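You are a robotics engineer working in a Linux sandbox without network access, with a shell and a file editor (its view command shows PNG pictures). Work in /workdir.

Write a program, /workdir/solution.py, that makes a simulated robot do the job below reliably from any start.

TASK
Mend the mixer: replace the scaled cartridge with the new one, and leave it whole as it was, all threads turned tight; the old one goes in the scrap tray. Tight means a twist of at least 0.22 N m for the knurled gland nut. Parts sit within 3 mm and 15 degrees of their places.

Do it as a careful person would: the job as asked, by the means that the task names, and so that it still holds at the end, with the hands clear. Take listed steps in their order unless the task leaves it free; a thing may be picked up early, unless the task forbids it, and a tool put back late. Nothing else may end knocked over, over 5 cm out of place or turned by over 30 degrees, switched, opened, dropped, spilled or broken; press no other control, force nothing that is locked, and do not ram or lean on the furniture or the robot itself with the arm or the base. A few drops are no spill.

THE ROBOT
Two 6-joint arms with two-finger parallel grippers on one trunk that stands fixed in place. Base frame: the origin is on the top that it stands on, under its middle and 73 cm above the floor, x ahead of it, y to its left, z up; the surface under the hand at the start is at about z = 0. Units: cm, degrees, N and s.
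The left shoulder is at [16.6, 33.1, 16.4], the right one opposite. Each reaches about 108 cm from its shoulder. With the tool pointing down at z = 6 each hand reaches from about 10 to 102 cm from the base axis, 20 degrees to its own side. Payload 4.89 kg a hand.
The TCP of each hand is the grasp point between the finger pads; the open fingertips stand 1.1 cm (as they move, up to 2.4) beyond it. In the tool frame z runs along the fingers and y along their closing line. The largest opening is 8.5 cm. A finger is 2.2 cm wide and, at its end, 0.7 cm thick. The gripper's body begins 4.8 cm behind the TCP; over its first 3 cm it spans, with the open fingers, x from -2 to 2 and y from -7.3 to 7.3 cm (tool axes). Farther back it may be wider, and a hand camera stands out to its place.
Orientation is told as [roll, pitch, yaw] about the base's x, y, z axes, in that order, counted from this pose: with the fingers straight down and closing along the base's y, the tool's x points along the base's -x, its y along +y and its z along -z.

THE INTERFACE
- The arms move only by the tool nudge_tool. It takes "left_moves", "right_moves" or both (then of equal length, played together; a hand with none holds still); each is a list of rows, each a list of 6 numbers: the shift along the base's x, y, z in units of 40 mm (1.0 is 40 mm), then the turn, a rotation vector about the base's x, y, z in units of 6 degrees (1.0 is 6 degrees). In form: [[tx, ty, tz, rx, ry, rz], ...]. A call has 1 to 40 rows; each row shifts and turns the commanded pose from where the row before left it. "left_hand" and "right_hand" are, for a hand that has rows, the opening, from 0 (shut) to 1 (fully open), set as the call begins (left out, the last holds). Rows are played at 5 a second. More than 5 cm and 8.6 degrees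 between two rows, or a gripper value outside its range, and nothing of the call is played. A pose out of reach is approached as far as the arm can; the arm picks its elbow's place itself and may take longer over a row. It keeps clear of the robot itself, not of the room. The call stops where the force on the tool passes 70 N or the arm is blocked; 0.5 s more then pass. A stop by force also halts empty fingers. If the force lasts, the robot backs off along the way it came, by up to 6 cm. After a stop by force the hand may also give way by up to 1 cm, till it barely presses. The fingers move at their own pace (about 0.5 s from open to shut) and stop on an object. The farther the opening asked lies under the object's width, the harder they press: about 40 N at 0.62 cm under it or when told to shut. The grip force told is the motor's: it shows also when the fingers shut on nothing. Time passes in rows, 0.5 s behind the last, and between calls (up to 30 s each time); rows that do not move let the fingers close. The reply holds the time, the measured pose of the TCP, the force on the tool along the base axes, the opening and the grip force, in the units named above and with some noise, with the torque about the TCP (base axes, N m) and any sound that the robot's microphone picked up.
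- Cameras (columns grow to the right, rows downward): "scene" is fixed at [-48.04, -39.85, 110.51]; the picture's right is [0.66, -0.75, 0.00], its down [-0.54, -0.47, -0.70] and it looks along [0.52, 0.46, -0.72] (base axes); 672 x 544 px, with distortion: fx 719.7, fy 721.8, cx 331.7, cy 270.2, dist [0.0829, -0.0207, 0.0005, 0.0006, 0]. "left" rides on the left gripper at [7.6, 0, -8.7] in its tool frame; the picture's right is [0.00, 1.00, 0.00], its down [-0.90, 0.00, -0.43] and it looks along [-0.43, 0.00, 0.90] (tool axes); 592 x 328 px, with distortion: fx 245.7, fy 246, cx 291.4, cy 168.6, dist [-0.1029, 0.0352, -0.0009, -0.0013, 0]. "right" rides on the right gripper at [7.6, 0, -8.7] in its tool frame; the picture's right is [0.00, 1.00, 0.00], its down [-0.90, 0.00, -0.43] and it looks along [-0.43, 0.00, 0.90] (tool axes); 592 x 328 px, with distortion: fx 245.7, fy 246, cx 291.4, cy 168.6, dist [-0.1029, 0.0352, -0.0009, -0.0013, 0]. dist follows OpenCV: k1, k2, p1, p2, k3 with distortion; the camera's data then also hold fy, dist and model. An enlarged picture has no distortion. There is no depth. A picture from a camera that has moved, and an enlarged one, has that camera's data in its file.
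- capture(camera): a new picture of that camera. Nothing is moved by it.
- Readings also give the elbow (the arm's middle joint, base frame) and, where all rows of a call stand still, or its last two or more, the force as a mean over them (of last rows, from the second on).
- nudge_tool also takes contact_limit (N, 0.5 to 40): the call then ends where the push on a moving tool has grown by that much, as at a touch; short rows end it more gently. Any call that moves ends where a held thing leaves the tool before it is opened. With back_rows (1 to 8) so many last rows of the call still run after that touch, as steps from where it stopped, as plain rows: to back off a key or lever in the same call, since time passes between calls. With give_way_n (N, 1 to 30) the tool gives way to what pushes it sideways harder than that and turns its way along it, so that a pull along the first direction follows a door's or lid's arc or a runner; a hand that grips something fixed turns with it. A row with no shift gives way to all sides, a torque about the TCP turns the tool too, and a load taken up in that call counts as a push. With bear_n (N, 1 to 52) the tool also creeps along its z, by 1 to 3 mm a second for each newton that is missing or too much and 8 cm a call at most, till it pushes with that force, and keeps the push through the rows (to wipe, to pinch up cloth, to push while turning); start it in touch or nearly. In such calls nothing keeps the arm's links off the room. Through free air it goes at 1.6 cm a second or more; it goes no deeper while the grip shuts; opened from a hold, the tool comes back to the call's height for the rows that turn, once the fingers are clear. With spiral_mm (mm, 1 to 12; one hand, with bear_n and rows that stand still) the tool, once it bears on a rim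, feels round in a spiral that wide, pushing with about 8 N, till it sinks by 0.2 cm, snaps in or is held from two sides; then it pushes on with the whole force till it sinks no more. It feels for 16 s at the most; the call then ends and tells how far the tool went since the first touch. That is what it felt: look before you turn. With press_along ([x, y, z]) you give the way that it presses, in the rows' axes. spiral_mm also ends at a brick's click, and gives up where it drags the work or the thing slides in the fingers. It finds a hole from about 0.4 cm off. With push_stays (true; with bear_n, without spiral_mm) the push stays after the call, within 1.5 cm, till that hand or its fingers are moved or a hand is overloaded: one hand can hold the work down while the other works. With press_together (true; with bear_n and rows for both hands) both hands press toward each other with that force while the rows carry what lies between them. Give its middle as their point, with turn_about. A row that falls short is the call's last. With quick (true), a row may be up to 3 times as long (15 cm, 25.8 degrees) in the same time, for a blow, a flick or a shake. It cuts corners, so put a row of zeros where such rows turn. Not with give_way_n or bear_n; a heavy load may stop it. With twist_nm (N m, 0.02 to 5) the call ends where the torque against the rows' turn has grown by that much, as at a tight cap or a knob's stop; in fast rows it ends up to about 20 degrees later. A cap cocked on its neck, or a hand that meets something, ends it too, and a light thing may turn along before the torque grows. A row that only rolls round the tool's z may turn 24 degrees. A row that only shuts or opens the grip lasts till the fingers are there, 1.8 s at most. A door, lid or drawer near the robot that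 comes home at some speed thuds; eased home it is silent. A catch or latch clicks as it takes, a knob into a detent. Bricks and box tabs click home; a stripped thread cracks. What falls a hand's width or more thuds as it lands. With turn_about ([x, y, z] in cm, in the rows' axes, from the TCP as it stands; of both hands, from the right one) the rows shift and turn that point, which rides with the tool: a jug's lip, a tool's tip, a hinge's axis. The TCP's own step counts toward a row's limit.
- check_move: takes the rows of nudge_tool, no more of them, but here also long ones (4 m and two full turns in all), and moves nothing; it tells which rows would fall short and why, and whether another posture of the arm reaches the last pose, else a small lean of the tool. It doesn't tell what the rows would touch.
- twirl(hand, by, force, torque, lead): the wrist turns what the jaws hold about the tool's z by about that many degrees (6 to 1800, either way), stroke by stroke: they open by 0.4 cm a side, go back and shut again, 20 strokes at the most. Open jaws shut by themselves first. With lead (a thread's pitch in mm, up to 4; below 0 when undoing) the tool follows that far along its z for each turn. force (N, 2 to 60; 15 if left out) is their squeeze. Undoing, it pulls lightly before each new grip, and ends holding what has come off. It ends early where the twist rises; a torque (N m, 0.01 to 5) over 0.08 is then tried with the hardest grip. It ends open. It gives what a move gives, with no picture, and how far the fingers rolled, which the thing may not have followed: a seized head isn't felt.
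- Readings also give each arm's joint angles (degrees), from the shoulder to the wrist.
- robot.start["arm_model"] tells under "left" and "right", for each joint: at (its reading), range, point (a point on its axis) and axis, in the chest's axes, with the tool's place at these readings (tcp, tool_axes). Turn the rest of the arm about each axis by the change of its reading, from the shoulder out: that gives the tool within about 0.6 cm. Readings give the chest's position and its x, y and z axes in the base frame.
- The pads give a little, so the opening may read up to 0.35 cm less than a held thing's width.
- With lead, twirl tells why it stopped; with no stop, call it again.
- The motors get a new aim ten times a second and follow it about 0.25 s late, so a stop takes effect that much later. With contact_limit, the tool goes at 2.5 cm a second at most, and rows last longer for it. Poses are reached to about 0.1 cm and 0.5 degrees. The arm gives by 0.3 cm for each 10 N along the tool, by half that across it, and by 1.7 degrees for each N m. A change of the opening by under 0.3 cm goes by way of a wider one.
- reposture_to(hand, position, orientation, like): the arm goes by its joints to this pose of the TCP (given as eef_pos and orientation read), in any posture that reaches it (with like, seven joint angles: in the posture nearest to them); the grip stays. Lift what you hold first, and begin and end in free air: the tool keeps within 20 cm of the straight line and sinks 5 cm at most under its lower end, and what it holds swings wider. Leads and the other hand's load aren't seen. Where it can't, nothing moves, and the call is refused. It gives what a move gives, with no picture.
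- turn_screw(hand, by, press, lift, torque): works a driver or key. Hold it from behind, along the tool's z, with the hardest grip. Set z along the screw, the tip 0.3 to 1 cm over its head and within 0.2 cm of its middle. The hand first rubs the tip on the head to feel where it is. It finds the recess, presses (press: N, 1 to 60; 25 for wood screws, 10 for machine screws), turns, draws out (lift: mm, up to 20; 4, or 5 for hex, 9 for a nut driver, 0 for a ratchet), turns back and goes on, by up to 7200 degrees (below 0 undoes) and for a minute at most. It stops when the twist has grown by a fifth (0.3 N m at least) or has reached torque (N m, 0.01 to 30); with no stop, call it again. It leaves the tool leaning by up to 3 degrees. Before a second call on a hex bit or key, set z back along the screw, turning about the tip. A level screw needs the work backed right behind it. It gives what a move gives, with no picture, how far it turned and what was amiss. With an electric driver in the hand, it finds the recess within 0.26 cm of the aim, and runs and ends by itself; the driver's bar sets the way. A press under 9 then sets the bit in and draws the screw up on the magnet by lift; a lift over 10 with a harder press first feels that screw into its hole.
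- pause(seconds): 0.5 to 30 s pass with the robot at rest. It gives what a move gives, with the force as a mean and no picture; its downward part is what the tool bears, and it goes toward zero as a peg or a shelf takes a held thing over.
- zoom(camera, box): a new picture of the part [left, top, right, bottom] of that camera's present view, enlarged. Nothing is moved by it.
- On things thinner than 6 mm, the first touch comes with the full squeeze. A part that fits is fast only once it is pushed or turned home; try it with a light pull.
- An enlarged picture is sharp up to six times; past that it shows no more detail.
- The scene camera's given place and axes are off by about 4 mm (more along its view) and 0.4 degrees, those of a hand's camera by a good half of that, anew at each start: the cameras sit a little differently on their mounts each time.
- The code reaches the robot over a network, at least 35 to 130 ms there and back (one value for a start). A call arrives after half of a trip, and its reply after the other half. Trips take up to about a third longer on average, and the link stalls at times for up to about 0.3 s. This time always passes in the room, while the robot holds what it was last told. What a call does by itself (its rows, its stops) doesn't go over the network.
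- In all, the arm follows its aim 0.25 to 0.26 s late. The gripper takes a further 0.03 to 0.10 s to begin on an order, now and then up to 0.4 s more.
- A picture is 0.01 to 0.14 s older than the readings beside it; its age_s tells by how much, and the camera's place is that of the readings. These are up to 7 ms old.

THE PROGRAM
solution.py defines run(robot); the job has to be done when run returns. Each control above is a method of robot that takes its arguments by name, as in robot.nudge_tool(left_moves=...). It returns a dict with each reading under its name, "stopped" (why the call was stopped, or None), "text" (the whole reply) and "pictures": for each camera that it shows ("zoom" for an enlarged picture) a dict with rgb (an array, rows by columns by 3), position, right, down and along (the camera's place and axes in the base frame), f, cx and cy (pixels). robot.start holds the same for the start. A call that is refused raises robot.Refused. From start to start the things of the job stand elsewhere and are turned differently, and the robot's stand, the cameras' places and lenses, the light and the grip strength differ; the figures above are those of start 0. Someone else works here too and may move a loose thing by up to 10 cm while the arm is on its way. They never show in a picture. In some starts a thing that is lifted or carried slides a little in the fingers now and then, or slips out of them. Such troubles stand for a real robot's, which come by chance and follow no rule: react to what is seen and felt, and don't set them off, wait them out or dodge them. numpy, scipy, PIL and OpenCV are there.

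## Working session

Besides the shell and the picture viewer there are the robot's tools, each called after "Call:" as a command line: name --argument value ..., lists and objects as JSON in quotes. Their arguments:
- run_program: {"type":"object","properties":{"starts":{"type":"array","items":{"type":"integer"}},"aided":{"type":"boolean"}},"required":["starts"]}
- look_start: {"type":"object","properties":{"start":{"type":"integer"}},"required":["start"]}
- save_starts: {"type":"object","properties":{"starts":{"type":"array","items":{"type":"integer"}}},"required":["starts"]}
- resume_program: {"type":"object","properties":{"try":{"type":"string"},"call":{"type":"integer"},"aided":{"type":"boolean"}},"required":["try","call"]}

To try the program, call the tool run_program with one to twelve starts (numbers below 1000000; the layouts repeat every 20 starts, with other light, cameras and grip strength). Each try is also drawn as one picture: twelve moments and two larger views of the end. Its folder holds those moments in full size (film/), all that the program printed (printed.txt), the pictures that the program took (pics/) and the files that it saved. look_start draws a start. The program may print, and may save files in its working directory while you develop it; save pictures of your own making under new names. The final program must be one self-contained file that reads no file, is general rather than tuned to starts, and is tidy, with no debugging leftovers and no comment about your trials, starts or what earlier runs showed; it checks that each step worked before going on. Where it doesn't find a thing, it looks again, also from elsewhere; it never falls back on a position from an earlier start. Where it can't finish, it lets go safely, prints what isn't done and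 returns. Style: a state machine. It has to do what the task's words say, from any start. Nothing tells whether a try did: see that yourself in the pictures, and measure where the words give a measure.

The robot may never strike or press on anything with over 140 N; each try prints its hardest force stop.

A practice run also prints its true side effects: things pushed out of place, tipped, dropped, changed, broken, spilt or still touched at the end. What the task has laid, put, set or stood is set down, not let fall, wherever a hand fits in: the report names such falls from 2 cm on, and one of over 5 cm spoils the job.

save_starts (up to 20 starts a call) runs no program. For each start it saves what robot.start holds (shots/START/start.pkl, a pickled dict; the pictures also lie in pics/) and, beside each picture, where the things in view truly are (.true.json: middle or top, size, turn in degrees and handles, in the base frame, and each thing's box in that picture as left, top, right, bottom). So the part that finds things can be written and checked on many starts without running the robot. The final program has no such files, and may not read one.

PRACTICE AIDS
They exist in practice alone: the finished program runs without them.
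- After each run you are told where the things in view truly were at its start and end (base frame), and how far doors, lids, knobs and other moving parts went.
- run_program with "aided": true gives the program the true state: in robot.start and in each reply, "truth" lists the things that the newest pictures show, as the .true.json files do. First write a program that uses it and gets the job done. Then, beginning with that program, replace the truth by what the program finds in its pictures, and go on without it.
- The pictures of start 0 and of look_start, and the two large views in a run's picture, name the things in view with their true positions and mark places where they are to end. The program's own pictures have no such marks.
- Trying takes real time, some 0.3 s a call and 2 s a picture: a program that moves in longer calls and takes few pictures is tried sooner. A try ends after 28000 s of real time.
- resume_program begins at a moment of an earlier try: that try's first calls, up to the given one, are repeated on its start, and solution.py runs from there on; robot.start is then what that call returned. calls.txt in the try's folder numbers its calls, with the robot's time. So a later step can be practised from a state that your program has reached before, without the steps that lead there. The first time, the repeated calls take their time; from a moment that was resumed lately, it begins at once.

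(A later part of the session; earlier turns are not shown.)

```bash
cd /workdir; cat src/50_job.py
```

```text
# ---------------------------------------------------------------- the job

State = Enum('State', 'STOW SURVEY MEASURE SEARCH APPROACH GRIP UNSCREW LIFT SET_DOWN INSERT SCREW PRESS RELEASE CHECK '
                      'RECOVER RETIRE DONE')
Goal = Enum('Goal', {'TABLE': 'standing on the table', 'TRAY': 'in the scrap tray', 'MIXER': 'fitted to the mixer'})

ERRANDS = [(NEW, Goal.TABLE), *((kind, Goal.TABLE) for kind in (LEVER, DOME, NUT, RING)), (OLD, Goal.TRAY),
           *((kind, Goal.MIXER) for kind in (NEW, RING, NUT, DOME, LEVER))]
TRIES = 10              # how often a state may be entered for one errand
SEEN = .5               # the match from which a part counts as seen
TRAVEL_HEIGHTS = (16, 21, 26, 32, 40)
LOOKOUTS = [((34, -18, 38), 0), ((30, -18, 38), 180), ((30, 6, 38), 180), ((30, 28, 38), 180), ((30, 22, 38), 0)]
PLATE_LOOKOUTS = [((0, 0, 26), 0), ((0, 0, 17), -60), ((0, -3, 15.5), 60), ((0, 0, 17), 150), ((0, 0, 16), 0)]
YAWS = sorted(range(-165, 181, 15), key=abs)
THREAD, TIGHT = .15, .22    # the gland nut's pitch, and the twist at which it is tight (N m)


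@dataclass(frozen=True)
class Grasp:
    """A way to take a part: the tool's stance, the part's width there, and how the part is to rest afterwards."""
    stance: Stance
    width: float
    resting: np.ndarray

    @property
    def opening(self):
        return min(self.width + 2, WIDEST)


def upright(pose):
    return pose[2, 2] > .9


def lookouts(attempt):
    """Stances from which the whole table is seen; other ones at each attempt."""
    shift = 0 if attempt == 1 else 6 * towards(100 * attempt) + 6 * UP
    return [Stance(np.add(position, shift), yaw + 20 * (attempt - 1)) for position, yaw in LOOKOUTS]


class Job:
    """The state machine. Each state is the method of that name, which gives the next state."""

    def __init__(self, robot):
        self.robot, self.arm = robot, Arm(robot, 'right')
        self.errands, self.visits = list(ERRANDS), Counter()
        self.views, self.room = [], None
        self.grasp = None
        self.held = None        # the pose of the held part in the tool frame
        self.fast = False       # whether the part just fitted was felt to go home

    def run(self):
        state = State.STOW
        try:
            while state is not State.DONE:
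                self.visits[state] += 1
                if self.visits[state] > TRIES:
                    raise Stuck(f'step {state.name} failed {TRIES} times')
                try:
                    state = getattr(self, state.name.lower())()
                except Slipped:
                    state = State.RECOVER
            print('Done: the mixer is whole with its new cartridge, and the scaled one is in the tray.')
        except (Stuck, self.robot.Refused) as reason:
            self.give_up(reason)

    @property
    def kind(self):
        return self.errands[0][0]

    @property
    def goal(self):
        return self.errands[0][1]

    @property
    def pose(self):
        """Where the errand's part is."""
        return self.room.parts.get(self.kind) if self.held is None else self.arm.pose @ self.held

    @property
    def over_seat(self):
        return self.pose[2, 3] - self.kind.seat

    # ------------------------------------------------------------ states

    def stow(self):
        """The left arm is not needed: it swings up and aside, so that the right one reaches everything."""
        left = Arm(self.robot, 'left')
        for arm in (left, self.arm):
            arm.move(arm.stance.at(42), opening=WIDEST)
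        for heading in np.linspace(left.heading(left.stance), 160, 5):
            left.move(Stance(left.base + 17 * towards(heading) + WRIST_OFFSET * towards(heading - 90) + 70 * UP, 90))
        return State.SURVEY

    def survey(self):
        self.arm.move(self.arm.stance.at(max(self.arm.stance.height, 38)))
        for stance in map(self.arm.unwound, lookouts(self.visits[State.SURVEY])):
            if self.arm.reaches(stance):
                self.arm.move(stance)
                self.views.append(self.arm.look())
        if not self.views:
            return State.SURVEY
        self.arm.camera.table = table_tint(self.views)
        bare = find_bare(self.views)
        things = find_plate(self.views, bare), find_tray(self.views), find_leaflet(bare)
        if any(thing is None for thing in things):
            return State.SURVEY
        self.room = Room(bare, *things)
        return State.MEASURE

    def measure(self):
        """Looks at the mixer from several sides, which tells both its exact place and the camera's."""
        room, sightings, agreeing = self.room, [], 0
        room.parts = {kind: room.seat(kind) for kind in (DOME, LEVER)}
        for offset, yaw in PLATE_LOOKOUTS:
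            if self.go(Stance(room.mixer[:3, 3] + offset, yaw)):
                view = self.arm.look_at(apply(room.mixer, 4 * UP), 8.5)
                if not sightings:
                    room.mixer = face_spout(room.mixer, view)
                sightings += sight_marks(view, room.mixer)
                self.arm.camera.mount, room.mixer, agreeing = calibrate(sightings, room.mixer)
                room.parts = {kind: room.seat(kind) for kind in (OLD, RING, NUT, DOME, LEVER)}
        return State.SEARCH if agreeing >= 12 else State.SURVEY

    def search(self):
        """Looks for the part around where it last was, then all over the table."""
        kind, room, attempt = self.kind, self.room, self.visits[State.SEARCH]
        near = (room.mixer if self.pose is None else self.pose)[:3, 3]
        nearby = [Stance(at_height(near, 24), self.arm.stance.yaw + yaw) for yaw in (40 * (attempt - 1), 150)]
        for stance in nearby + lookouts(attempt):
            if not self.go(stance, WIDEST):
                continue
            points = sorted(patches(kind, self.arm.look(), room), key=lambda point: apart(point, near))[:4]
            fits = [find_resting(kind, point, self.arm.look_at(point, 5), room) for point in points]
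            if self.pose is not None and stance in nearby and apart(near, room.mixer[:3, 3]) < 3:
                fits.append(find_on_mixer(kind, self.arm.look_at(apply(room.mixer, 8 * UP), 5), room))
            pose, score = best(fits)
            if score > SEEN:
                room.parts[kind] = pose
                return self.judge()
        return State.SEARCH

    def approach(self):
        """Brings the open hand just over the part, and makes sure on the way that it is still there."""
        self.grasp = next((grasp for grasp in self.grasps() if self.go(grasp.stance.raised(7), WIDEST, then=grasp.stance)), None)
        if self.grasp is None:
            return State.SEARCH
        hover = apply(self.pose, self.kind.shape.points)[:, 2].max() + 3.4
        for height in (self.arm.stance.height, hover):
            if height < self.arm.stance.height:
                self.arm.move(self.grasp.stance.at(height), .8, opening=self.grasp.opening)
            before = self.pose
            if not self.see():
                return State.SEARCH
            if apart(before[:3, 3], self.pose[:3, 3]) > .7:
                return State.APPROACH
            stance = self.stance_for(self.pose, inverse(self.grasp.stance.pose) @ before)
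            self.grasp = Grasp(stance, self.grasp.width, self.grasp.resting)
        return State.GRIP

    def grip(self):
        arm, grasp = self.arm, self.grasp
        arm.move(grasp.stance.at(arm.stance.height), .3, opening=grasp.opening)
        arm.move(grasp.stance, .3, contact_limit=6)
        if arm.position[2] < grasp.stance.height + .4:
            arm.set_opening(0)
            if self.gripping():
                self.held = inverse(arm.pose) @ self.pose
                return State.UNSCREW if self.kind is NUT and self.room.on_mixer(self.pose) else State.LIFT
            arm.set_opening(grasp.opening)
        arm.move(arm.stance.raised(6), 1.)
        return State.SEARCH

    def unscrew(self):
        arm = self.arm
        first, last = self.stroke()
        height = self.grasp.stance.height
        for _ in range(8):
            self.regrip(height, first)
            arm.roll(30, 6, twist_nm=1.2)
            arm.roll(last - arm.stance.yaw, twist_nm=1.2)
            if not arm.move(arm.stance.at(height + .7), .1, contact_limit=6):
                return State.LIFT
            height = min(height + THREAD * (last - first) / 360, NUT.seat + NUT.hold + .5)
        raise Stuck("the gland nut doesn't come off")

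    def lift(self):
        arm = self.arm
        arm.move(arm.stance.raised(1.5), .3)
        arm.move(arm.stance.at(TRAVEL_HEIGHTS[0]), 1.5)
        ready = self.see_held() and upright(self.pose) and abs(arm.stance.pitch) < 10
        return State.INSERT if ready and self.goal is Goal.MIXER else State.SET_DOWN

    def set_down(self):
        arm, room = self.arm, self.room
        place = self.go_to_tray() if self.goal is Goal.TRAY else self.go_to_bare_place()
        if place is None:
            return State.SET_DOWN
        self.see_held()
        stance = self.stance_for(place, self.held)
        arm.move(stance.raised(2), 1.5)
        if self.goal is Goal.TRAY and not self.tray_below():
            return State.SET_DOWN
        if not arm.move(stance.raised(.6), .3, contact_limit=5):
            arm.move(stance.raised(-1.5), .12, contact_limit=4)
        self.check_grip()
        if arm.position[2] > stance.height + 1:
            room.bare[np.linalg.norm((MAP - place[:3, 3])[..., :2], axis=-1) < 3] = 0
            return State.SET_DOWN
        return State.RELEASE

    def insert(self):
        arm, kind, seat = self.arm, self.kind, self.room.seat(self.kind)
        entry = (6.9 if kind is NEW else 11.) - kind.seat
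        rest = .5 if kind is NUT else 0.
        for yaw in YAWS if not kind.period else range(0, 360, kind.period):
            place = seat @ frame(rotation=turn('z', yaw))
            stance = self.stance_for(place, self.held)
            if self.has_room(stance, [self.room.leaflet_solid()]) and self.go(stance.at(TRAVEL_HEIGHTS[0]), then=stance):
                break
        else:
            return State.SET_DOWN
        for height in (entry + 1, entry):
            if not self.see_held():
                return State.SET_DOWN
            arm.move(self.stance_for(place, self.held).raised(height), .3)
        arm.move(self.stance_for(place, self.held).raised(-.3), .15, contact_limit=5)
        self.see_held()
        if self.over_seat > rest + 1:
            arm.bear(10, spiral_mm=3)
        if kind.period and self.over_seat > .3:
            arm.bear(8, [[0, 0, 0, 0, 0, angle / 6] for angle in [2] * 5 + [-2] * 10 + [2] * 5])
        if self.over_seat > rest + .3:
            arm.bear(10, spiral_mm=3)
        self.check_grip()
        if self.over_seat > rest + 1:
            return State.LIFT
        return State.SCREW if kind is NUT else State.PRESS

    def screw(self):
        """Runs the nut down in long strokes, tightens it, and tries whether it holds the twist asked for."""
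        arm, home = self.arm, NUT.seat + NUT.hold
        last, first = self.stroke()
        height = home + .35
        if not arm.roll(last - arm.stance.yaw, twist_nm=.12):
            for _ in range(8):
                height = max(height - THREAD * (first - last) / 360, home)
                self.regrip(height, first)
                if arm.roll(last - first, twist_nm=.12):
                    break
        for _ in range(4):
            self.regrip(home, (first + last) / 2)
            arm.twirl(by=90, force=20, lead=10 * THREAD, torque=TIGHT + .08)
            arm.set_opening(0)
            self.fast = bool(arm.roll(-10, 1, twist_nm=TIGHT + .03))
            if self.fast:
                break
        self.held = inverse(arm.pose) @ self.room.seat(NUT)
        return State.RELEASE

    def press(self):
        self.arm.bear(18 if self.kind in (DOME, LEVER) else 8, [Arm.STILL] * 8)
        self.fast = self.over_seat < .3
        return State.RELEASE

    def release(self):
        self.room.parts[self.kind], self.held = self.pose, None
        self.arm.set_opening(self.grasp.opening)
        self.arm.move(self.arm.stance.raised(6), 1.5)
        return State.CHECK

    def check(self):
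        return self.judge() if self.see() else State.SEARCH

    def recover(self):
        """The part has fallen: lets it come to rest before looking for it."""
        self.room.parts[self.kind], self.held, self.fast = self.pose, None, False
        self.arm.set_opening(self.grasp.opening)
        self.arm.move(self.arm.stance.at(max(self.arm.stance.height, TRAVEL_HEIGHTS[0])), 1.5)
        self.arm.wait(2)
        return State.SEARCH

    def retire(self):
        self.arm.move(self.arm.stance.at(32), opening=WIDEST)
        return State.DONE

    def give_up(self, reason):
        """Sets down what is held, takes the hand away, and tells what is left to do."""
        try:
            if self.held is not None:
                if self.over_seat > 1 or not self.room.on_mixer(self.pose):
                    self.go_to_bare_place()
                    self.arm.move(self.arm.stance.at(1), .3, contact_limit=5)
                self.arm.set_opening(self.grasp.opening)
            self.arm.move(self.arm.stance.at(max(self.arm.stance.height, 32)))
        except (Slipped, Stuck, self.robot.Refused) as trouble:
            print(f'Could not take the hand away: {trouble}')
        print(f'Gave up: {reason}.')
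        print('Not done: ' + '; '.join(f'{kind.name} {goal.value}' for kind, goal in self.errands) + '.')

    # ------------------------------------------------------------ judging

    def judge(self):
        """Goes on to the next errand if the part is where this one wants it."""
        kind, room, pose = self.kind, self.room, self.pose
        if self.goal is Goal.TABLE:
            done = upright(pose) and not room.on_mixer(pose) and not room.in_tray(pose[:3, 3])
        elif self.goal is Goal.TRAY:
            done = room.in_tray(middle(kind, pose))
        else:
            snapped = kind is not DOME or self.arm.sounds[-1:] == ['snap']
            askew = kind.period and abs(wrap(bearing(pose[:3, 0]) - bearing(room.mixer[:3, 0]), kind.period)) > 10
            done = self.fast and snapped and room.on_mixer(pose) and abs(self.over_seat) < .35 and not askew
        self.fast = False
        if done:
            self.errands.pop(0)
            self.visits.clear()
        return State.APPROACH if self.errands else State.RETIRE

    def see(self):
        """Looks whether the part is still about where it was, and notes exactly where."""
        kind, room = self.kind, self.room
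        view = self.arm.look_at(middle(kind, self.pose), 4.5)
        if room.on_mixer(self.pose):
            pose, score = find_on_mixer(kind, view, room)
            if abs(pose[2, 3] - kind.seat) < .35:
                pose = frame(room.seat(kind)[:3, 3], turn('z', bearing((pose if kind.period else self.pose)[:3, 0])))
        else:
            pose, score = refit(kind, self.pose, view, 1.5)
        if score > SEEN - .05:
            room.parts[kind] = pose
        return score > SEEN - .05

    def gripping(self):
        return abs(self.arm.opening - self.grasp.width) < .5 and self.arm.squeeze > 8

    def check_grip(self):
        if self.arm.opening < self.grasp.width / 2 or self.arm.squeeze < 8:
            raise Slipped

    def see_held(self):
        """Looks how the part sits in the fingers now."""
        self.check_grip()
        pose, score = find_in_hand(self.kind, self.pose, self.arm.look_at(apply(self.arm.pose, UP), 3.6))
        if score > .3:
            self.held = inverse(self.arm.pose) @ pose
        return score > .3

    def tray_below(self):
        view = self.arm.look()
        floor = apply(self.room.tray, grid(np.arange(-4, 4.1, .5), np.arange(-3, 3.1, .5)) + TRAY_FLOOR * UP)
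        return self.all_coloured(view, 'red', floor.reshape(-1, 3))

    def all_coloured(self, view, colour, points):
        """Whether nearly all of the points that the held part doesn't hide have a colour."""
        hidden = Solid(self.pose, self.kind.shape.points).shadow(view, 8)
        points = points[view.shows(points) & (sample(hidden, view.project(points)) == 0)]
        return len(points) > 20 and share([view], colour, points).mean() > .96

    # ------------------------------------------------------------ planning

    def stance_for(self, pose, held):
        """The stance in which a part that is held so has that pose, as nearly as the fingers' level line allows."""
        tool = pose @ inverse(held)
        stance = Stance(np.zeros(3), bearing(tool[:3, 1]) - 90, math.degrees(math.asin(tool[2, 0])))
        return self.arm.unwound(Stance(pose[:3, 3] - apply(stance.pose, held[:3, 3]), stance.yaw, stance.pitch))

    def clearance(self, stances, solids, opening):
        balls = [self.arm.balls(stance, opening) for stance in stances]
        if self.held is not None:
            points = apply(self.held, self.kind.shape.points[::40])
            balls += [(apply(stance.pose, points), np.zeros(len(points))) for stance in stances]
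        middles, radii = (np.concatenate(column) for column in zip(*balls))
        return min((solid.distance(middles) - radii).min() for solid in solids)

    def has_room(self, stance, solids, margin=1.):
        in_range = abs(stance.yaw - self.arm.heading(stance)) < 168
        return in_range and self.clearance([stance], solids, self.grasp.opening) > margin

    def go(self, goal, opening=None, then=None):
        """Goes up, across and down to a stance, if that is free and in reach, and so is a further one."""
        arm, goal = self.arm, self.arm.unwound(goal)
        solids, width = self.room.things(but=self.kind if self.held is not None else None), opening or arm.opening
        if self.clearance([goal], solids, width) < 0:
            return False
        for height in TRAVEL_HEIGHTS:
            up, over = (stance.at(max(stance.height, height)) for stance in (arm.stance, goal))
            if self.clearance(up.line_to(over, 2, 12), solids, width) > 1.5 and arm.reaches(up, over, goal, then or goal):
                if up.height > arm.stance.height + .3:
                    arm.move(up, 2.5)
                arm.move(over, opening=opening)
                if over.height > goal.height:
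                    arm.move(goal, 2.5)
                return True
        return False

    def grasps(self):
        """The ways to take the part that leave the hand room, the best first."""
        kind, pose, room = self.kind, self.pose, self.room
        solids = [room.leaflet_solid()] if room.on_mixer(pose) else room.things(but=kind)
        rated = []
        for rank, grasp in enumerate(upright_grasps(kind, pose, room) if upright(pose) else fallen_grasps(kind, pose, self.goal)):
            stance = self.arm.unwound(grasp.stance)
            room_left = self.clearance([stance], solids, grasp.opening)
            if room_left > -.2 and abs(stance.yaw - self.arm.heading(stance)) < 165:
                rated.append((min(room_left, 1.5) - .01 * rank, Grasp(stance, grasp.width, grasp.resting)))
        return [grasp for _, grasp in sorted(rated, key=lambda entry: -entry[0])]

    def go_to_bare_place(self):
        """Takes the held part over a free place near the mixer, and gives its pose there; None if that is taken."""
        room, kind = self.room, self.kind
        solids = room.things(but=kind)
        points = MAP[::2, ::2][cv2.distanceTransform(np.uint8(room.bare), cv2.DIST_L2, 5)[::2, ::2] * CELL > 5]
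        points = points[np.min([solid.distance(points) for solid in solids], 0) > 6.5]
        for point in sorted(points, key=lambda point: apart(point, room.mixer[:3, 3])):
            for yaw in (0, 90, -90, 180):
                place = put_down(kind, turn('z', yaw) @ self.grasp.resting, point, 0)
                stance = self.stance_for(place, self.held)
                if self.has_room(stance, solids, 3) and self.go(stance.at(TRAVEL_HEIGHTS[0]), then=stance):
                    around = point + grid(*[np.arange(-3.5, 3.6, .5)] * 2).reshape(-1, 3)
                    if self.all_coloured(self.arm.look(), 'table', around):
                        return place
                    room.bare[np.linalg.norm(MAP - point, axis=-1) < 3] = 0
                    return None
        raise Stuck('there is no free place on the table')

    def go_to_tray(self):
        """Takes the held part over the tray, and gives its pose in it; None if the tray is not where it was."""
        room, kind = self.room, self.kind
        for yaw in YAWS:
            place = put_down(kind, turn('z', yaw) @ self.grasp.resting, room.tray[:3, 3], TRAY_FLOOR)
            stance = self.stance_for(place, self.held)
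            if self.has_room(stance, room.things(but=kind), .3) and self.go(stance.at(22), then=stance):
                break
        tray = find_tray([self.arm.look()])
        for stance in lookouts(self.visits[State.SET_DOWN]):
            if tray is None and self.go(stance):
                tray = find_tray([self.arm.look()])
        if tray is not None:
            moved, room.tray = apart(tray[:3, 3], room.tray[:3, 3]), tray
            if moved < 1.5 and apart(self.pose[:3, 3], place[:3, 3]) < 1.5:
                return place

    def stroke(self):
        """The least and the greatest yaw between which the hand can turn freely on the mixer."""
        arm, room = self.arm, self.room
        low = Stance(at_height(room.mixer[:3, 3], NUT.seat + NUT.hold))
        solids = [room.leaflet_solid()] + [Solid(pose, kind.shape.points) for kind, pose in room.parts.items() if not room.on_mixer(pose)]
        yaws = arm.heading(low) + np.arange(-160, 161, 20)
        runs = itertools.groupby(yaws, lambda yaw: self.has_room(low.turned_to(yaw), solids, 0))
        longest = max((list(run) for free, run in runs if free), key=len, default=[])
        if len(longest) < 5:
            raise Stuck('there is no room to turn the gland nut')
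        return longest[0], longest[-1]

    def regrip(self, height, yaw):
        """Takes the nut anew, at a height and a yaw."""
        arm = self.arm
        arm.set_opening(self.grasp.opening)
        arm.roll(yaw - arm.stance.yaw)
        arm.move(Stance(at_height(self.room.mixer[:3, 3], height), yaw), .3)
        arm.set_opening(0)
        self.check_grip()
        self.held = inverse(arm.pose) @ frame(at_height(self.room.mixer[:3, 3], height - NUT.hold), self.room.mixer[:3, :3])


def upright_grasps(kind, pose, room):
    """From straight above; the lever only with its arm between the fingers."""
    yaws = [bearing(pose[:3, 0]) + yaw for yaw in (0, 15, -15, 180)] if kind is LEVER else YAWS
    return [Grasp(Stance(pose[:3, 3] + kind.hold * UP, yaw), kind.width, turn('z', bearing(pose[:3, 0]) - yaw)) for yaw in yaws]


def fallen_grasps(kind, pose, goal):
    return []


def run(robot):
    Job(robot).run()
```

```bash
cd /workdir; cat dev/harness.py dev/p1.py dev/lib.py dev/data.py
```

```text
# ---- development harness (not part of the final program) ----
import pickle as _pk, time as _tm
class _Spy:
    def __init__(s, robot):
        s._r = robot; s.start = robot.start; s.Refused = robot.Refused; s.n = 0; s.out = open('out.txt', 'w'); s.cost = {}; s.tag = ''; s.log = open('log.txt', 'w'); s.last = robot.start
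    def __getattr__(s, name):
        f = getattr(s._r, name)
        def g(**k):
            t0 = _tm.time(); r = f(**k); s.n += 1; dt = _tm.time() - t0; s.log.write('(%.1f) ' % dt)
            key = name + ('' if name != 'check_move' or 'every row' in r['text'] else '_no'); s.cost[key] = s.cost.get(key, 0) + np.array([1, dt])
            if 'right_eef_pos' in r: s.last = r
            kk = {a: (len(b) if 'moves' in a else (round(b, 2) if isinstance(b, float) else b)) for a, b in k.items()}
            h = 'left' if 'left_moves' in k and 'right_moves' not in k else 'right'
            if r.get('pictures'):
                for key, p in r['pictures'].items():
                    q = dict(p); q['rgb'] = cv2.imencode('.png', p['rgb'])[1]
                    q['state'] = {a: b for a, b in s.last.items() if a not in ('pictures', 'text', 'arm_model', 'truth')}
                    q['truth'] = r.get('truth'); q['camera'] = k.get('camera'); q['tag'] = s.tag; q['own'] = 'right_eef_pos' in r
                    _pk.dump(q, open('%03d_%s.pkl' % (s.n, s.tag), 'wb'))
                s.log.write('%d %s %s %s\n' % (s.n, name, s.tag, kk))
            elif name == 'check_move':
                if 'every row' not in r['text']: s.log.write('   check %s\n' % r['text'][:200].replace('\n', ' '))
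            else:
                extra = [l for l in r['text'].split('\n') if not l.startswith(('t:', 'left_', 'right_', 'chest', 'right joints', 'left joints'))]
                s.log.write('%d %s %s t=%s p=%s o=%s F=%s T=%s w=%s gf=%s %s\n' % (s.n, name[:5], kk, r['t'], r[h+'_eef_pos'], r[h+'_orientation'], r[h+'_contact_force'], r[h+'_ft_torque'], r[h+'_width'], r[h+'_gripper_force'],
                    ' | '.join(extra).replace("the force on the tool changed by as much as was asked; the commanded pose now lies on the row's line, as far along as the tool got", 'CONTACT')))
            s.log.flush()
            return r
        return g
_run = run
def run(robot):
    import builtins
    spy = _Spy(robot)
    def _print(*a, **k):
        spy.out.write('[%d] ' % spy.n + ' '.join(map(str, a)) + '\n'); spy.out.flush(); (builtins.print('[%d]' % spy.n, *a) if str(a[0]).isupper() or a[0] in ('real',) or str(a[0]).startswith('!') else 0); spy.log.write('## ' + ' '.join(map(str, a)) + '\n')
    globals()['print'] = _print
    t0 = _tm.time()
    try: _run(spy)
    finally: print('real', round(_tm.time() - t0), {a: np.round(b).tolist() for a, b in spy.cost.items()})
import math
import numpy as np, cv2
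from scipy.spatial.transform import Rotation as Rot
DOWN = np.diag([-1., 1., -1.])
def attitude(yaw, pitch=0.):
    return Rot.from_euler('ZY', [yaw, pitch], degrees=True).as_matrix() @ DOWN
def wrap(a, period=360.):
    return (a + period / 2) % period - period / 2
class Arm:
    def __init__(self, robot, side):
        self.robot, self.side = robot, side
        self.sign = 1 if side == 'right' else -1
        self.base = np.array(robot.start['arm_model'][side]['point'][0][:2])
        self.read(robot.start); self.resync()
    def read(self, reply):
        get = lambda k: reply[f'{self.side}_{k}']
        self.pos = np.array(get('eef_pos'), float)
        self.rot = Rot.from_euler('xyz', get('orientation'), degrees=True).as_matrix() @ DOWN
        self.force, self.torque = np.array(get('contact_force')), np.array(get('ft_torque'))
        self.width, self.squeeze, self.joints = get('width'), get('gripper_force'), get('joint angles')
        self.reply = reply
        return reply
    def resync(self):
        self.aim, self.aim_rot = self.pos.copy(), self.rot.copy()
        rough = self.sign * (self.joints[0] - self.joints[6])
        self.yaw = rough + wrap(math.degrees(math.atan2(-self.rot[0, 1], self.rot[1, 1])) - rough)
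    def heading(self, pos):
        d = np.array(pos[:2]) - self.base
        return math.degrees(math.atan2(d[1], d[0]) - self.sign * math.asin(min(1, 13.3 / np.hypot(*d))))
    def unwrap(self, yaw, pos, period=360.):
        h = self.heading(pos); return h + wrap(yaw - h, period)
    def rows(self, start, end, step):
        (p0, r0, y0), (p1, r1, y1) = start, end
        spin = lambda a: Rot.from_euler('z', a, degrees=True)
        rest = (spin(y0 - y1) * Rot.from_matrix(r1 @ r0.T)).as_rotvec()
        n = int(max(1, math.ceil(np.linalg.norm(p1 - p0) / step), math.ceil((abs(y1 - y0) + math.degrees(np.linalg.norm(rest))) / 8)))
        way = [spin((y1 - y0) * t) * Rot.from_rotvec(rest * t) for t in np.linspace(0, 1, n + 1)]
        return [[*((p1 - p0) / n / 4), *((b * a.inv()).as_rotvec(degrees=True) / 6)] for a, b in zip(way, way[1:])]
    def nudge(self, rows, opening=None, **k):
        k[self.side + '_moves'] = [[float(v) for v in r] for r in rows]
        if opening is not None: k[self.side + '_hand'] = float(np.clip(opening / 8.5, 0, 1))
        return self.read(self.robot.nudge_tool(**k))
    def move(self, pos, yaw=None, pitch=0., step=4., **k):
        yaw = self.yaw if yaw is None else yaw
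        end = np.array(pos, float), attitude(yaw, pitch), yaw
        rows = self.rows((self.aim, self.aim_rot, self.yaw), end, step)
        for i in range(0, len(rows), 40):
            r = self.nudge(rows[i:i + 40], **k)
            if r['stopped']: break
        self.aim, self.aim_rot, self.yaw = end
        if r['stopped'] and 'contact_limit' in k and abs(self.pos[:2]-self.aim[:2]).max()<.3: self.aim[2]=self.pos[2]
        elif r['stopped'] or np.linalg.norm(self.pos - self.aim) > .8: self.resync()
        elif step <= .5: self.aim[:2] += .3 * (self.pos - self.aim)[:2]
        return r
    def can(self, *poses):
        rows = []; a = (self.aim, self.aim_rot, self.yaw)
        for pos, yaw, pitch in poses:
            b = np.array(pos, float), attitude(yaw, pitch), yaw
            rr = np.array(self.rows(a, b, 4)); a = b
            k = math.ceil(len(rr) / 10)
            rows += [rr[i:i + k].sum(0).tolist() for i in range(0, len(rr), k)]
        t = self.robot.check_move(**{self.side + '_moves': rows})['text']
        return 'every row is in reach' in t
    def roll(self, by, **k):
        n = math.ceil(abs(by) / 20 + 1e-6)
        r = self.nudge([[0, 0, 0, 0, 0, by / n / 6]] * n, **k)
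        self.yaw += by; self.aim_rot = attitude(self.yaw)
        if r['stopped']: self.resync()
        return r
    def grip(self, opening):
        return self.nudge([[0] * 6], opening=opening)

H = 16.
PARTS = {'lever': (11.55, 2.57, 2.6), 'dome': (8.5, 3.5, 4.7), 'nut': (8.4, 3.0, 4.0), 'ring': (9.6, 2.41, 2.9), 'scaled': (9.9, 6.29, 1.6), 'new': (9.9, 5.9, 1.6)}
def run(robot):
    R, L = Arm(robot, 'right'), Arm(robot, 'left')
    T = {}
    def note(r):
        for t in r['truth']:
            if 'centre' in t:
                for k in list(PARTS) + ['tray', 'leaflet']:
                    if k in t['name']:
                        if k in T and k != held[0] and np.linalg.norm(np.array(T[k]['centre']) - t['centre']) > .5: print('MOVED', k, T[k]['centre'], '->', t['centre'], t['yaw'], t['tilt'])
                        T[k] = t
    held = [None]
    def snap(tag, at=None, half=4.):
        robot.tag = tag
        if at is None: r = robot.capture(camera='right')
        else:
            c = R.pos + R.rot @ [7.55, 0, -8.68]; A = np.array([[0, 1, 0], [-.9025, 0, -.431], [-.431, 0, .9025]]) @ R.rot.T
            d = A @ (np.array(at) - c); u, v = 291.4 + 245.7 * d[0] / d[2], 168.6 + 246 * d[1] / d[2]; a = half * 245.7 / d[2]; b = a * 592 / 328
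            u = np.clip(u, b, 592 - b); v = np.clip(v, a, 328 - a)
            r = robot.zoom(camera='right', box=[int(u - b), int(v - a), int(u + b), int(v + a)])
        note(r); return r
    def inhand(k, tag):
        r = snap(tag + '_' + k, R.pos + [0, 0, -1], 3.6)
        if not any(k in t['name'] for t in r['truth']): snap('lost_' + k); robot.tag = 'scene'; note(robot.capture(camera='scene'))
        t = T[k]; print(tag, k, 'rel', np.round((np.array(t['centre']) - R.pos) @ R.rot, 2), 'yaw', round(wrap(t['yaw'] - R.yaw)), 'tilt', t['tilt'], 'w', R.width, 'gf', R.squeeze)
        if R.width < 1: print('DROPPED', k, t); robot.pause(seconds=2); R.move([*R.aim[:2], 25], opening=8.5); snap('drop'); robot.tag = 'scene'; note(robot.capture(camera='scene')); print(T[k]); raise StopIteration
    def axis(k):
        c = np.array(T[k]['centre'][:2])
        return c - 1.95 * np.array([math.sin(math.radians(T[k]['yaw'])), -math.cos(math.radians(T[k]['yaw']))]) if k == 'lever' else c
    def travel(xy, yaw, z=H, **k):
        if R.aim[2] < H - .3: R.move([*R.aim[:2], H], step=2.5)
        R.move([*xy, z], yaw, **k)
    def down(xy, z, opening=None):
        R.move([*xy, z + 3.5], step=2.5, opening=opening); return R.move([*xy, z], step=.35, contact_limit=6)
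    def setdown(k, xy, yaw):
        travel(xy, yaw); inhand(k, 'carried'); R.move([*xy, PARTS[k][1] + 1.5], step=2.5); R.move([*xy, PARTS[k][1] - .3], step=.15, contact_limit=4)
        print('set', k, R.pos); R.grip(PARTS[k][2] + 2); R.move([*xy, 11], step=2.5); snap('parked_' + k, [*xy, 1.5]); held[0] = None; print('  ', T[k]['centre'], T[k]['tilt'])
    def fetch(k):
        for i in range(3):
            xy = axis(k)
            yaws = [R.unwrap(T[k]['yaw'] + 90, xy)] if k == 'lever' else [R.unwrap(y, xy) for y in [0, 30, -30, 60, 90, -60, 120, -90, 150, 180, -120, -150]]
            z = PARTS[k][1] + (.05 if k != 'new' else 0)
            for yaw in yaws:
                if R.can(([*R.aim[:2], max(H, R.aim[2])], R.yaw, 0), ([*xy, H], yaw, 0), ([*xy, z], yaw, 0)): break
            else: print('CANNOT REACH', k, xy); raise StopIteration
            travel(xy, yaw, opening=8.5); snap('wide_' + k); 
            if np.linalg.norm(axis(k) - xy) > 1: continue
            R.move([*xy, z + 8], step=2.5); snap('table_' + k, [*xy, z / 2 + .5], 4.5)
            if np.linalg.norm(axis(k) - xy) > 1: continue
            down(axis(k), z, PARTS[k][2] + 2); R.grip(0); held[0] = k; inhand(k, 'gripped')
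            R.move([*R.aim[:2], H], step=2.5); inhand(k, 'lifted'); return
    try:
        note(robot.start)
        L.move([*L.pos[:2], 42]); R.move([*R.pos[:2], 42])
        h0 = L.heading(L.pos)
        for h in np.linspace(h0, 160, 5):
            a = math.radians(h); L.move([*(L.base + 17 * np.array([math.cos(a), math.sin(a)]) + 13.3 * np.array([math.sin(a), -math.cos(a)])), 70], 90)
        print('LEFT', L.pos, L.joints, L.reply['left_elbow'])
        for i, (xy, yaw) in enumerate([((32, -16), 0), ((32, 6), 0), ((32, 26), 0)]):
            R.move([*xy, 36], yaw); snap('survey')
        M = axis('dome'); print('mixer', M, {k: (T[k]['centre'][:2], T[k]['yaw']) for k in ['new', 'tray', 'leaflet']})
        R.move([*M, 36], 0)
        for yaw, z, off in [(0, 26, (0, 0)), (-60, 17, (0, 0)), (60, 15.5, (0, -3)), (150, 17, (0, 0)), (0, 16, (0, 0))]:
            if R.can(([*(M + off), z], yaw, 0)): R.move([*(M + off), z], yaw); snap('cal', [*M, 4], 8.5)
            else: print('no cal', yaw)
        def boxd(P, t, size):
            a = math.radians(t['yaw']); d = P - t['centre'][:2]; l = np.abs(np.c_[d @ [math.cos(a), math.sin(a)], d @ [-math.sin(a), math.cos(a)]]) - np.array(size[:2]) / 2
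            return np.linalg.norm(np.maximum(l, 0), axis=1)
        def spot():
            P = np.mgrid[14:50:1., -35:40:1.].reshape(2, -1).T
            d = [boxd(P, T['tray'], [12, 10]) + 1, boxd(P, T['leaflet'], [42, 19.3]) - 2, boxd(P, dict(centre=M - [2.3, 0], yaw=0), [14.6, 14]), np.hypot(*P.T) - 12, np.hypot(*(P - R.base).T) - 20]
            d += [np.hypot(*(P - T[k]['centre'][:2]).T) - 3 for k in PARTS if k in T and k != held[0]]
            P = P[np.min(d, 0) > 5.5]
            for p in P[np.argsort(np.hypot(*(P - M).T))][::7]:
                if R.can(([*p, H], 0, 0), ([*p, 2.4], 0, 0)): return p
        for k in ['lever', 'dome', 'nut', 'ring', 'scaled']:
            travel(M, 0, opening=8.5); R.move([*M, PARTS[k][0] + 6], step=2); snap('on_' + k, [*M, 8], 4.5)
            down(M, PARTS[k][0], PARTS[k][2] + 2); held[0] = k
            if k == 'nut':
                r = R.read(robot.twirl(hand='right', by=-60, force=40, lead=-1.5)); R.resync(); print('loosen', r['stopped'], R.pos, R.yaw)
                h = R.heading(M); z = PARTS[k][0]
                for i in range(8):
                    R.move([*M, z], R.yaw); R.roll(h - 160 - R.yaw); R.grip(0); R.roll(320, twist_nm=.3); tq = R.torque[2]
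                    r = R.move([*M, z + .6], step=.1, contact_limit=6); print('stroke', i, R.pos, R.yaw, tq, R.force, bool(r['stopped'])); 
                    if not r['stopped']: break
                    R.grip(6); z += .13
            R.grip(0); inhand(k, 'gripped')
            R.move([*M, R.aim[2] + 1.5], step=.3); R.move([*M, H], step=1.5); inhand(k, 'lifted')
            if k == 'scaled':
                xy = np.array(T['tray']['centre'][:2]); yaw = [y for y in [0, 45, -45, 90, -90, 135] if R.can(([*xy, H], y, 0), ([*xy, 6], y, 0))][0]
                travel(xy, yaw); snap('tray'); setdown(k, np.array(T['tray']['centre'][:2]), yaw)
            else: setdown(k, spot(), 0)
        travel(M, 0, opening=8.5); snap('on_empty', [*M, 6], 4.5)
        for k in ['new', 'ring', 'nut', 'dome', 'lever']:
            fetch(k)
            yaw = wrap(R.yaw - T[k]['yaw'] - 90, 180) if k == 'new' else R.yaw - T[k]['yaw'] - 90 if k == 'lever' else 0
            yaw = R.unwrap(yaw, M)
            travel(M, yaw); inhand(k, 'carried')
            off = axis(k) - R.pos[:2]; xy = M - (off if np.abs(off).max() > .12 else 0)
            z = PARTS[k][0] + .05
            R.move([*xy, {'new': 12.6, 'ring': 13.3, 'nut': 13.9, 'dome': 14.4, 'lever': 13.5}[k]], step=.5); inhand(k, 'above')
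            R.move([*xy, z - .2], step=.15, contact_limit=5); print('fit', k, R.pos, 'want', z, R.force)
            if R.pos[2] > z + (.65 if k == 'nut' else .35):
                r = R.nudge([[0] * 6] * 3, bear_n=10, spiral_mm=3); R.resync(); print('spiral', R.pos, r['text'].split('\n')[-1])
            if k in ('dome', 'lever'):
                r = R.nudge([[0] * 6] * 10, bear_n=18); R.resync(); print('press', R.pos, R.force, [l for l in r['text'].split('\n') if 'heard' in l])
            inhand(k, 'fitted')
            if k == 'nut':
                h = R.heading(M); z = PARTS[k][0] + .35
                for i in range(8):
                    r = R.roll(h - 160 - R.yaw, twist_nm=.12); print('stroke', i, R.pos, R.yaw, R.torque, R.force, r['stopped']); inhand(k, 'screw')
                    if r['stopped']: break
                    z = max(z - .13, PARTS[k][0]); R.grip(6); R.move([*M, z], step=.2); R.roll(h + 160 - R.yaw); R.grip(0)
                R.grip(6); R.move([*M, PARTS[k][0]], step=.2); R.roll(h - R.yaw)
                r = R.read(robot.twirl(hand='right', by=90, force=20, lead=1.5, torque=.3)); R.resync()
                print('nut on', i, r['stopped'], R.pos, R.yaw, R.width)
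            R.grip(PARTS[k][2] + 2); R.move([*R.aim[:2], PARTS[k][0] + 6], step=2); snap('back_' + k, [*M, 8], 4.5); held[0] = None; print('  ', T[k])
        R.move([*M, 28], 0, opening=8.5); snap('end')
    except StopIteration: pass
TW=-1
import sys,glob; sys.path.insert(0,'/workdir/dev')
from data import *
for _f in sorted(glob.glob('/workdir/src/[1-4]*.py')): exec(compile(open(_f).read(),_f,'exec'))
np.set_printoptions(precision=2,suppress=True,linewidth=200)
def toolof(p):
    st=p['state']; return frame(st['right_eef_pos'],turn('xyz',*st['right_orientation'])@np.diag([-1.,1,-1]))
try: MOUNTS=pickle.load(open('/workdir/dev/mounts.pkl','rb'))
except: MOUNTS={}
try: TINTS=pickle.load(open('/workdir/dev/tints.pkl','rb'))
except: TINTS={}
def view(f,mount=None):
    p=load(f); v=View(p,Camera(MOUNTS.get(f.split('/')[-2],HAND_CAMERA) if mount is None else mount,TINTS.get(f.split('/')[-2])),toolof(p),p['state']['right_width']); v.p=p; return v
def tpose(t,h=None):
    y=t['yaw']+90; c=np.array(t['centre'],float)
    if 'lever' in t['name']: c=c+1.95*towards(y)
    c[2]-=t['size'][2]/2
    return frame(c,turn('z',y))
def draw(v,shape,pose,im=None,col=(255,0,255),k=2):
    if im is None: im=cv2.resize(v.rgb,None,fx=k,fy=k,interpolation=cv2.INTER_CUBIC)
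    k=im.shape[1]/v.rgb.shape[1]
    for u in v.outline(shape,pose)[1]: cv2.circle(im,tuple(np.int32(((u+.5)*k-.5)*16)),14,col,-1,cv2.LINE_AA,4)
    return im
def crop(v,im,pose,half=3.5,z=1.5):
    k=im.shape[1]/v.rgb.shape[1]; c=apply(pose,(0,0,z)); u=v.project(c)*k; r=int(half*v.scale(c)*k)
    return cv2.getRectSubPix(im,(2*r,2*r),tuple(map(float,u)))
RUNS=sorted(glob.glob('/workdir/runs/01[678]_*'))
K=dict(new=NEW,scaled=OLD,ring=RING,nut=NUT,dome=DOME,lever=LEVER)
import pickle,glob,cv2,numpy as np,os
def load(f):
    p=pickle.load(open(f,'rb'))
    if p['rgb'].ndim<3: p['rgb']=cv2.imdecode(p['rgb'],1)
    p['file']=f
    return p
def truth(p,k):
    for t in p['truth'] or []:
        if k in t['name'] and 'centre' in t: return t
def mont(ims,cols=4,W=480,H=266,out='/workdir/pics/a.png',names=None):
    o=[]
    for i,im in enumerate(ims):
        s=min(W/im.shape[1],H/im.shape[0]); im=cv2.resize(im,None,fx=s,fy=s,interpolation=cv2.INTER_AREA if s<1 else cv2.INTER_CUBIC)
        if im.ndim==2: im=np.dstack([im]*3)
        c=np.zeros((H,W,3),np.uint8); c[:im.shape[0],:im.shape[1]]=im[:H,:W,::-1]
        if names: cv2.putText(c,names[i],(4,14),0,.45,(0,255,255),1)
        o.append(c)
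    while len(o)%cols: o.append(o[0]*0)
    cv2.imwrite(out,np.vstack([np.hstack(o[i:i+cols]) for i in range(0,len(o),cols)]))
def short(f): return f.split('/')[-2].replace('_start',':')+'/'+os.path.basename(f)[:-4]
if __name__=='__main__':
    import sys
    fs=[f for a in sys.argv[1:] for f in sorted(glob.glob('/workdir/runs/'+a+'.pkl'))]
    mont([load(f)['rgb'] for f in fs],int(os.environ.get('C',4)),int(os.environ.get('W',480)),int(os.environ.get('H',266)),names=[short(f) for f in fs])
```

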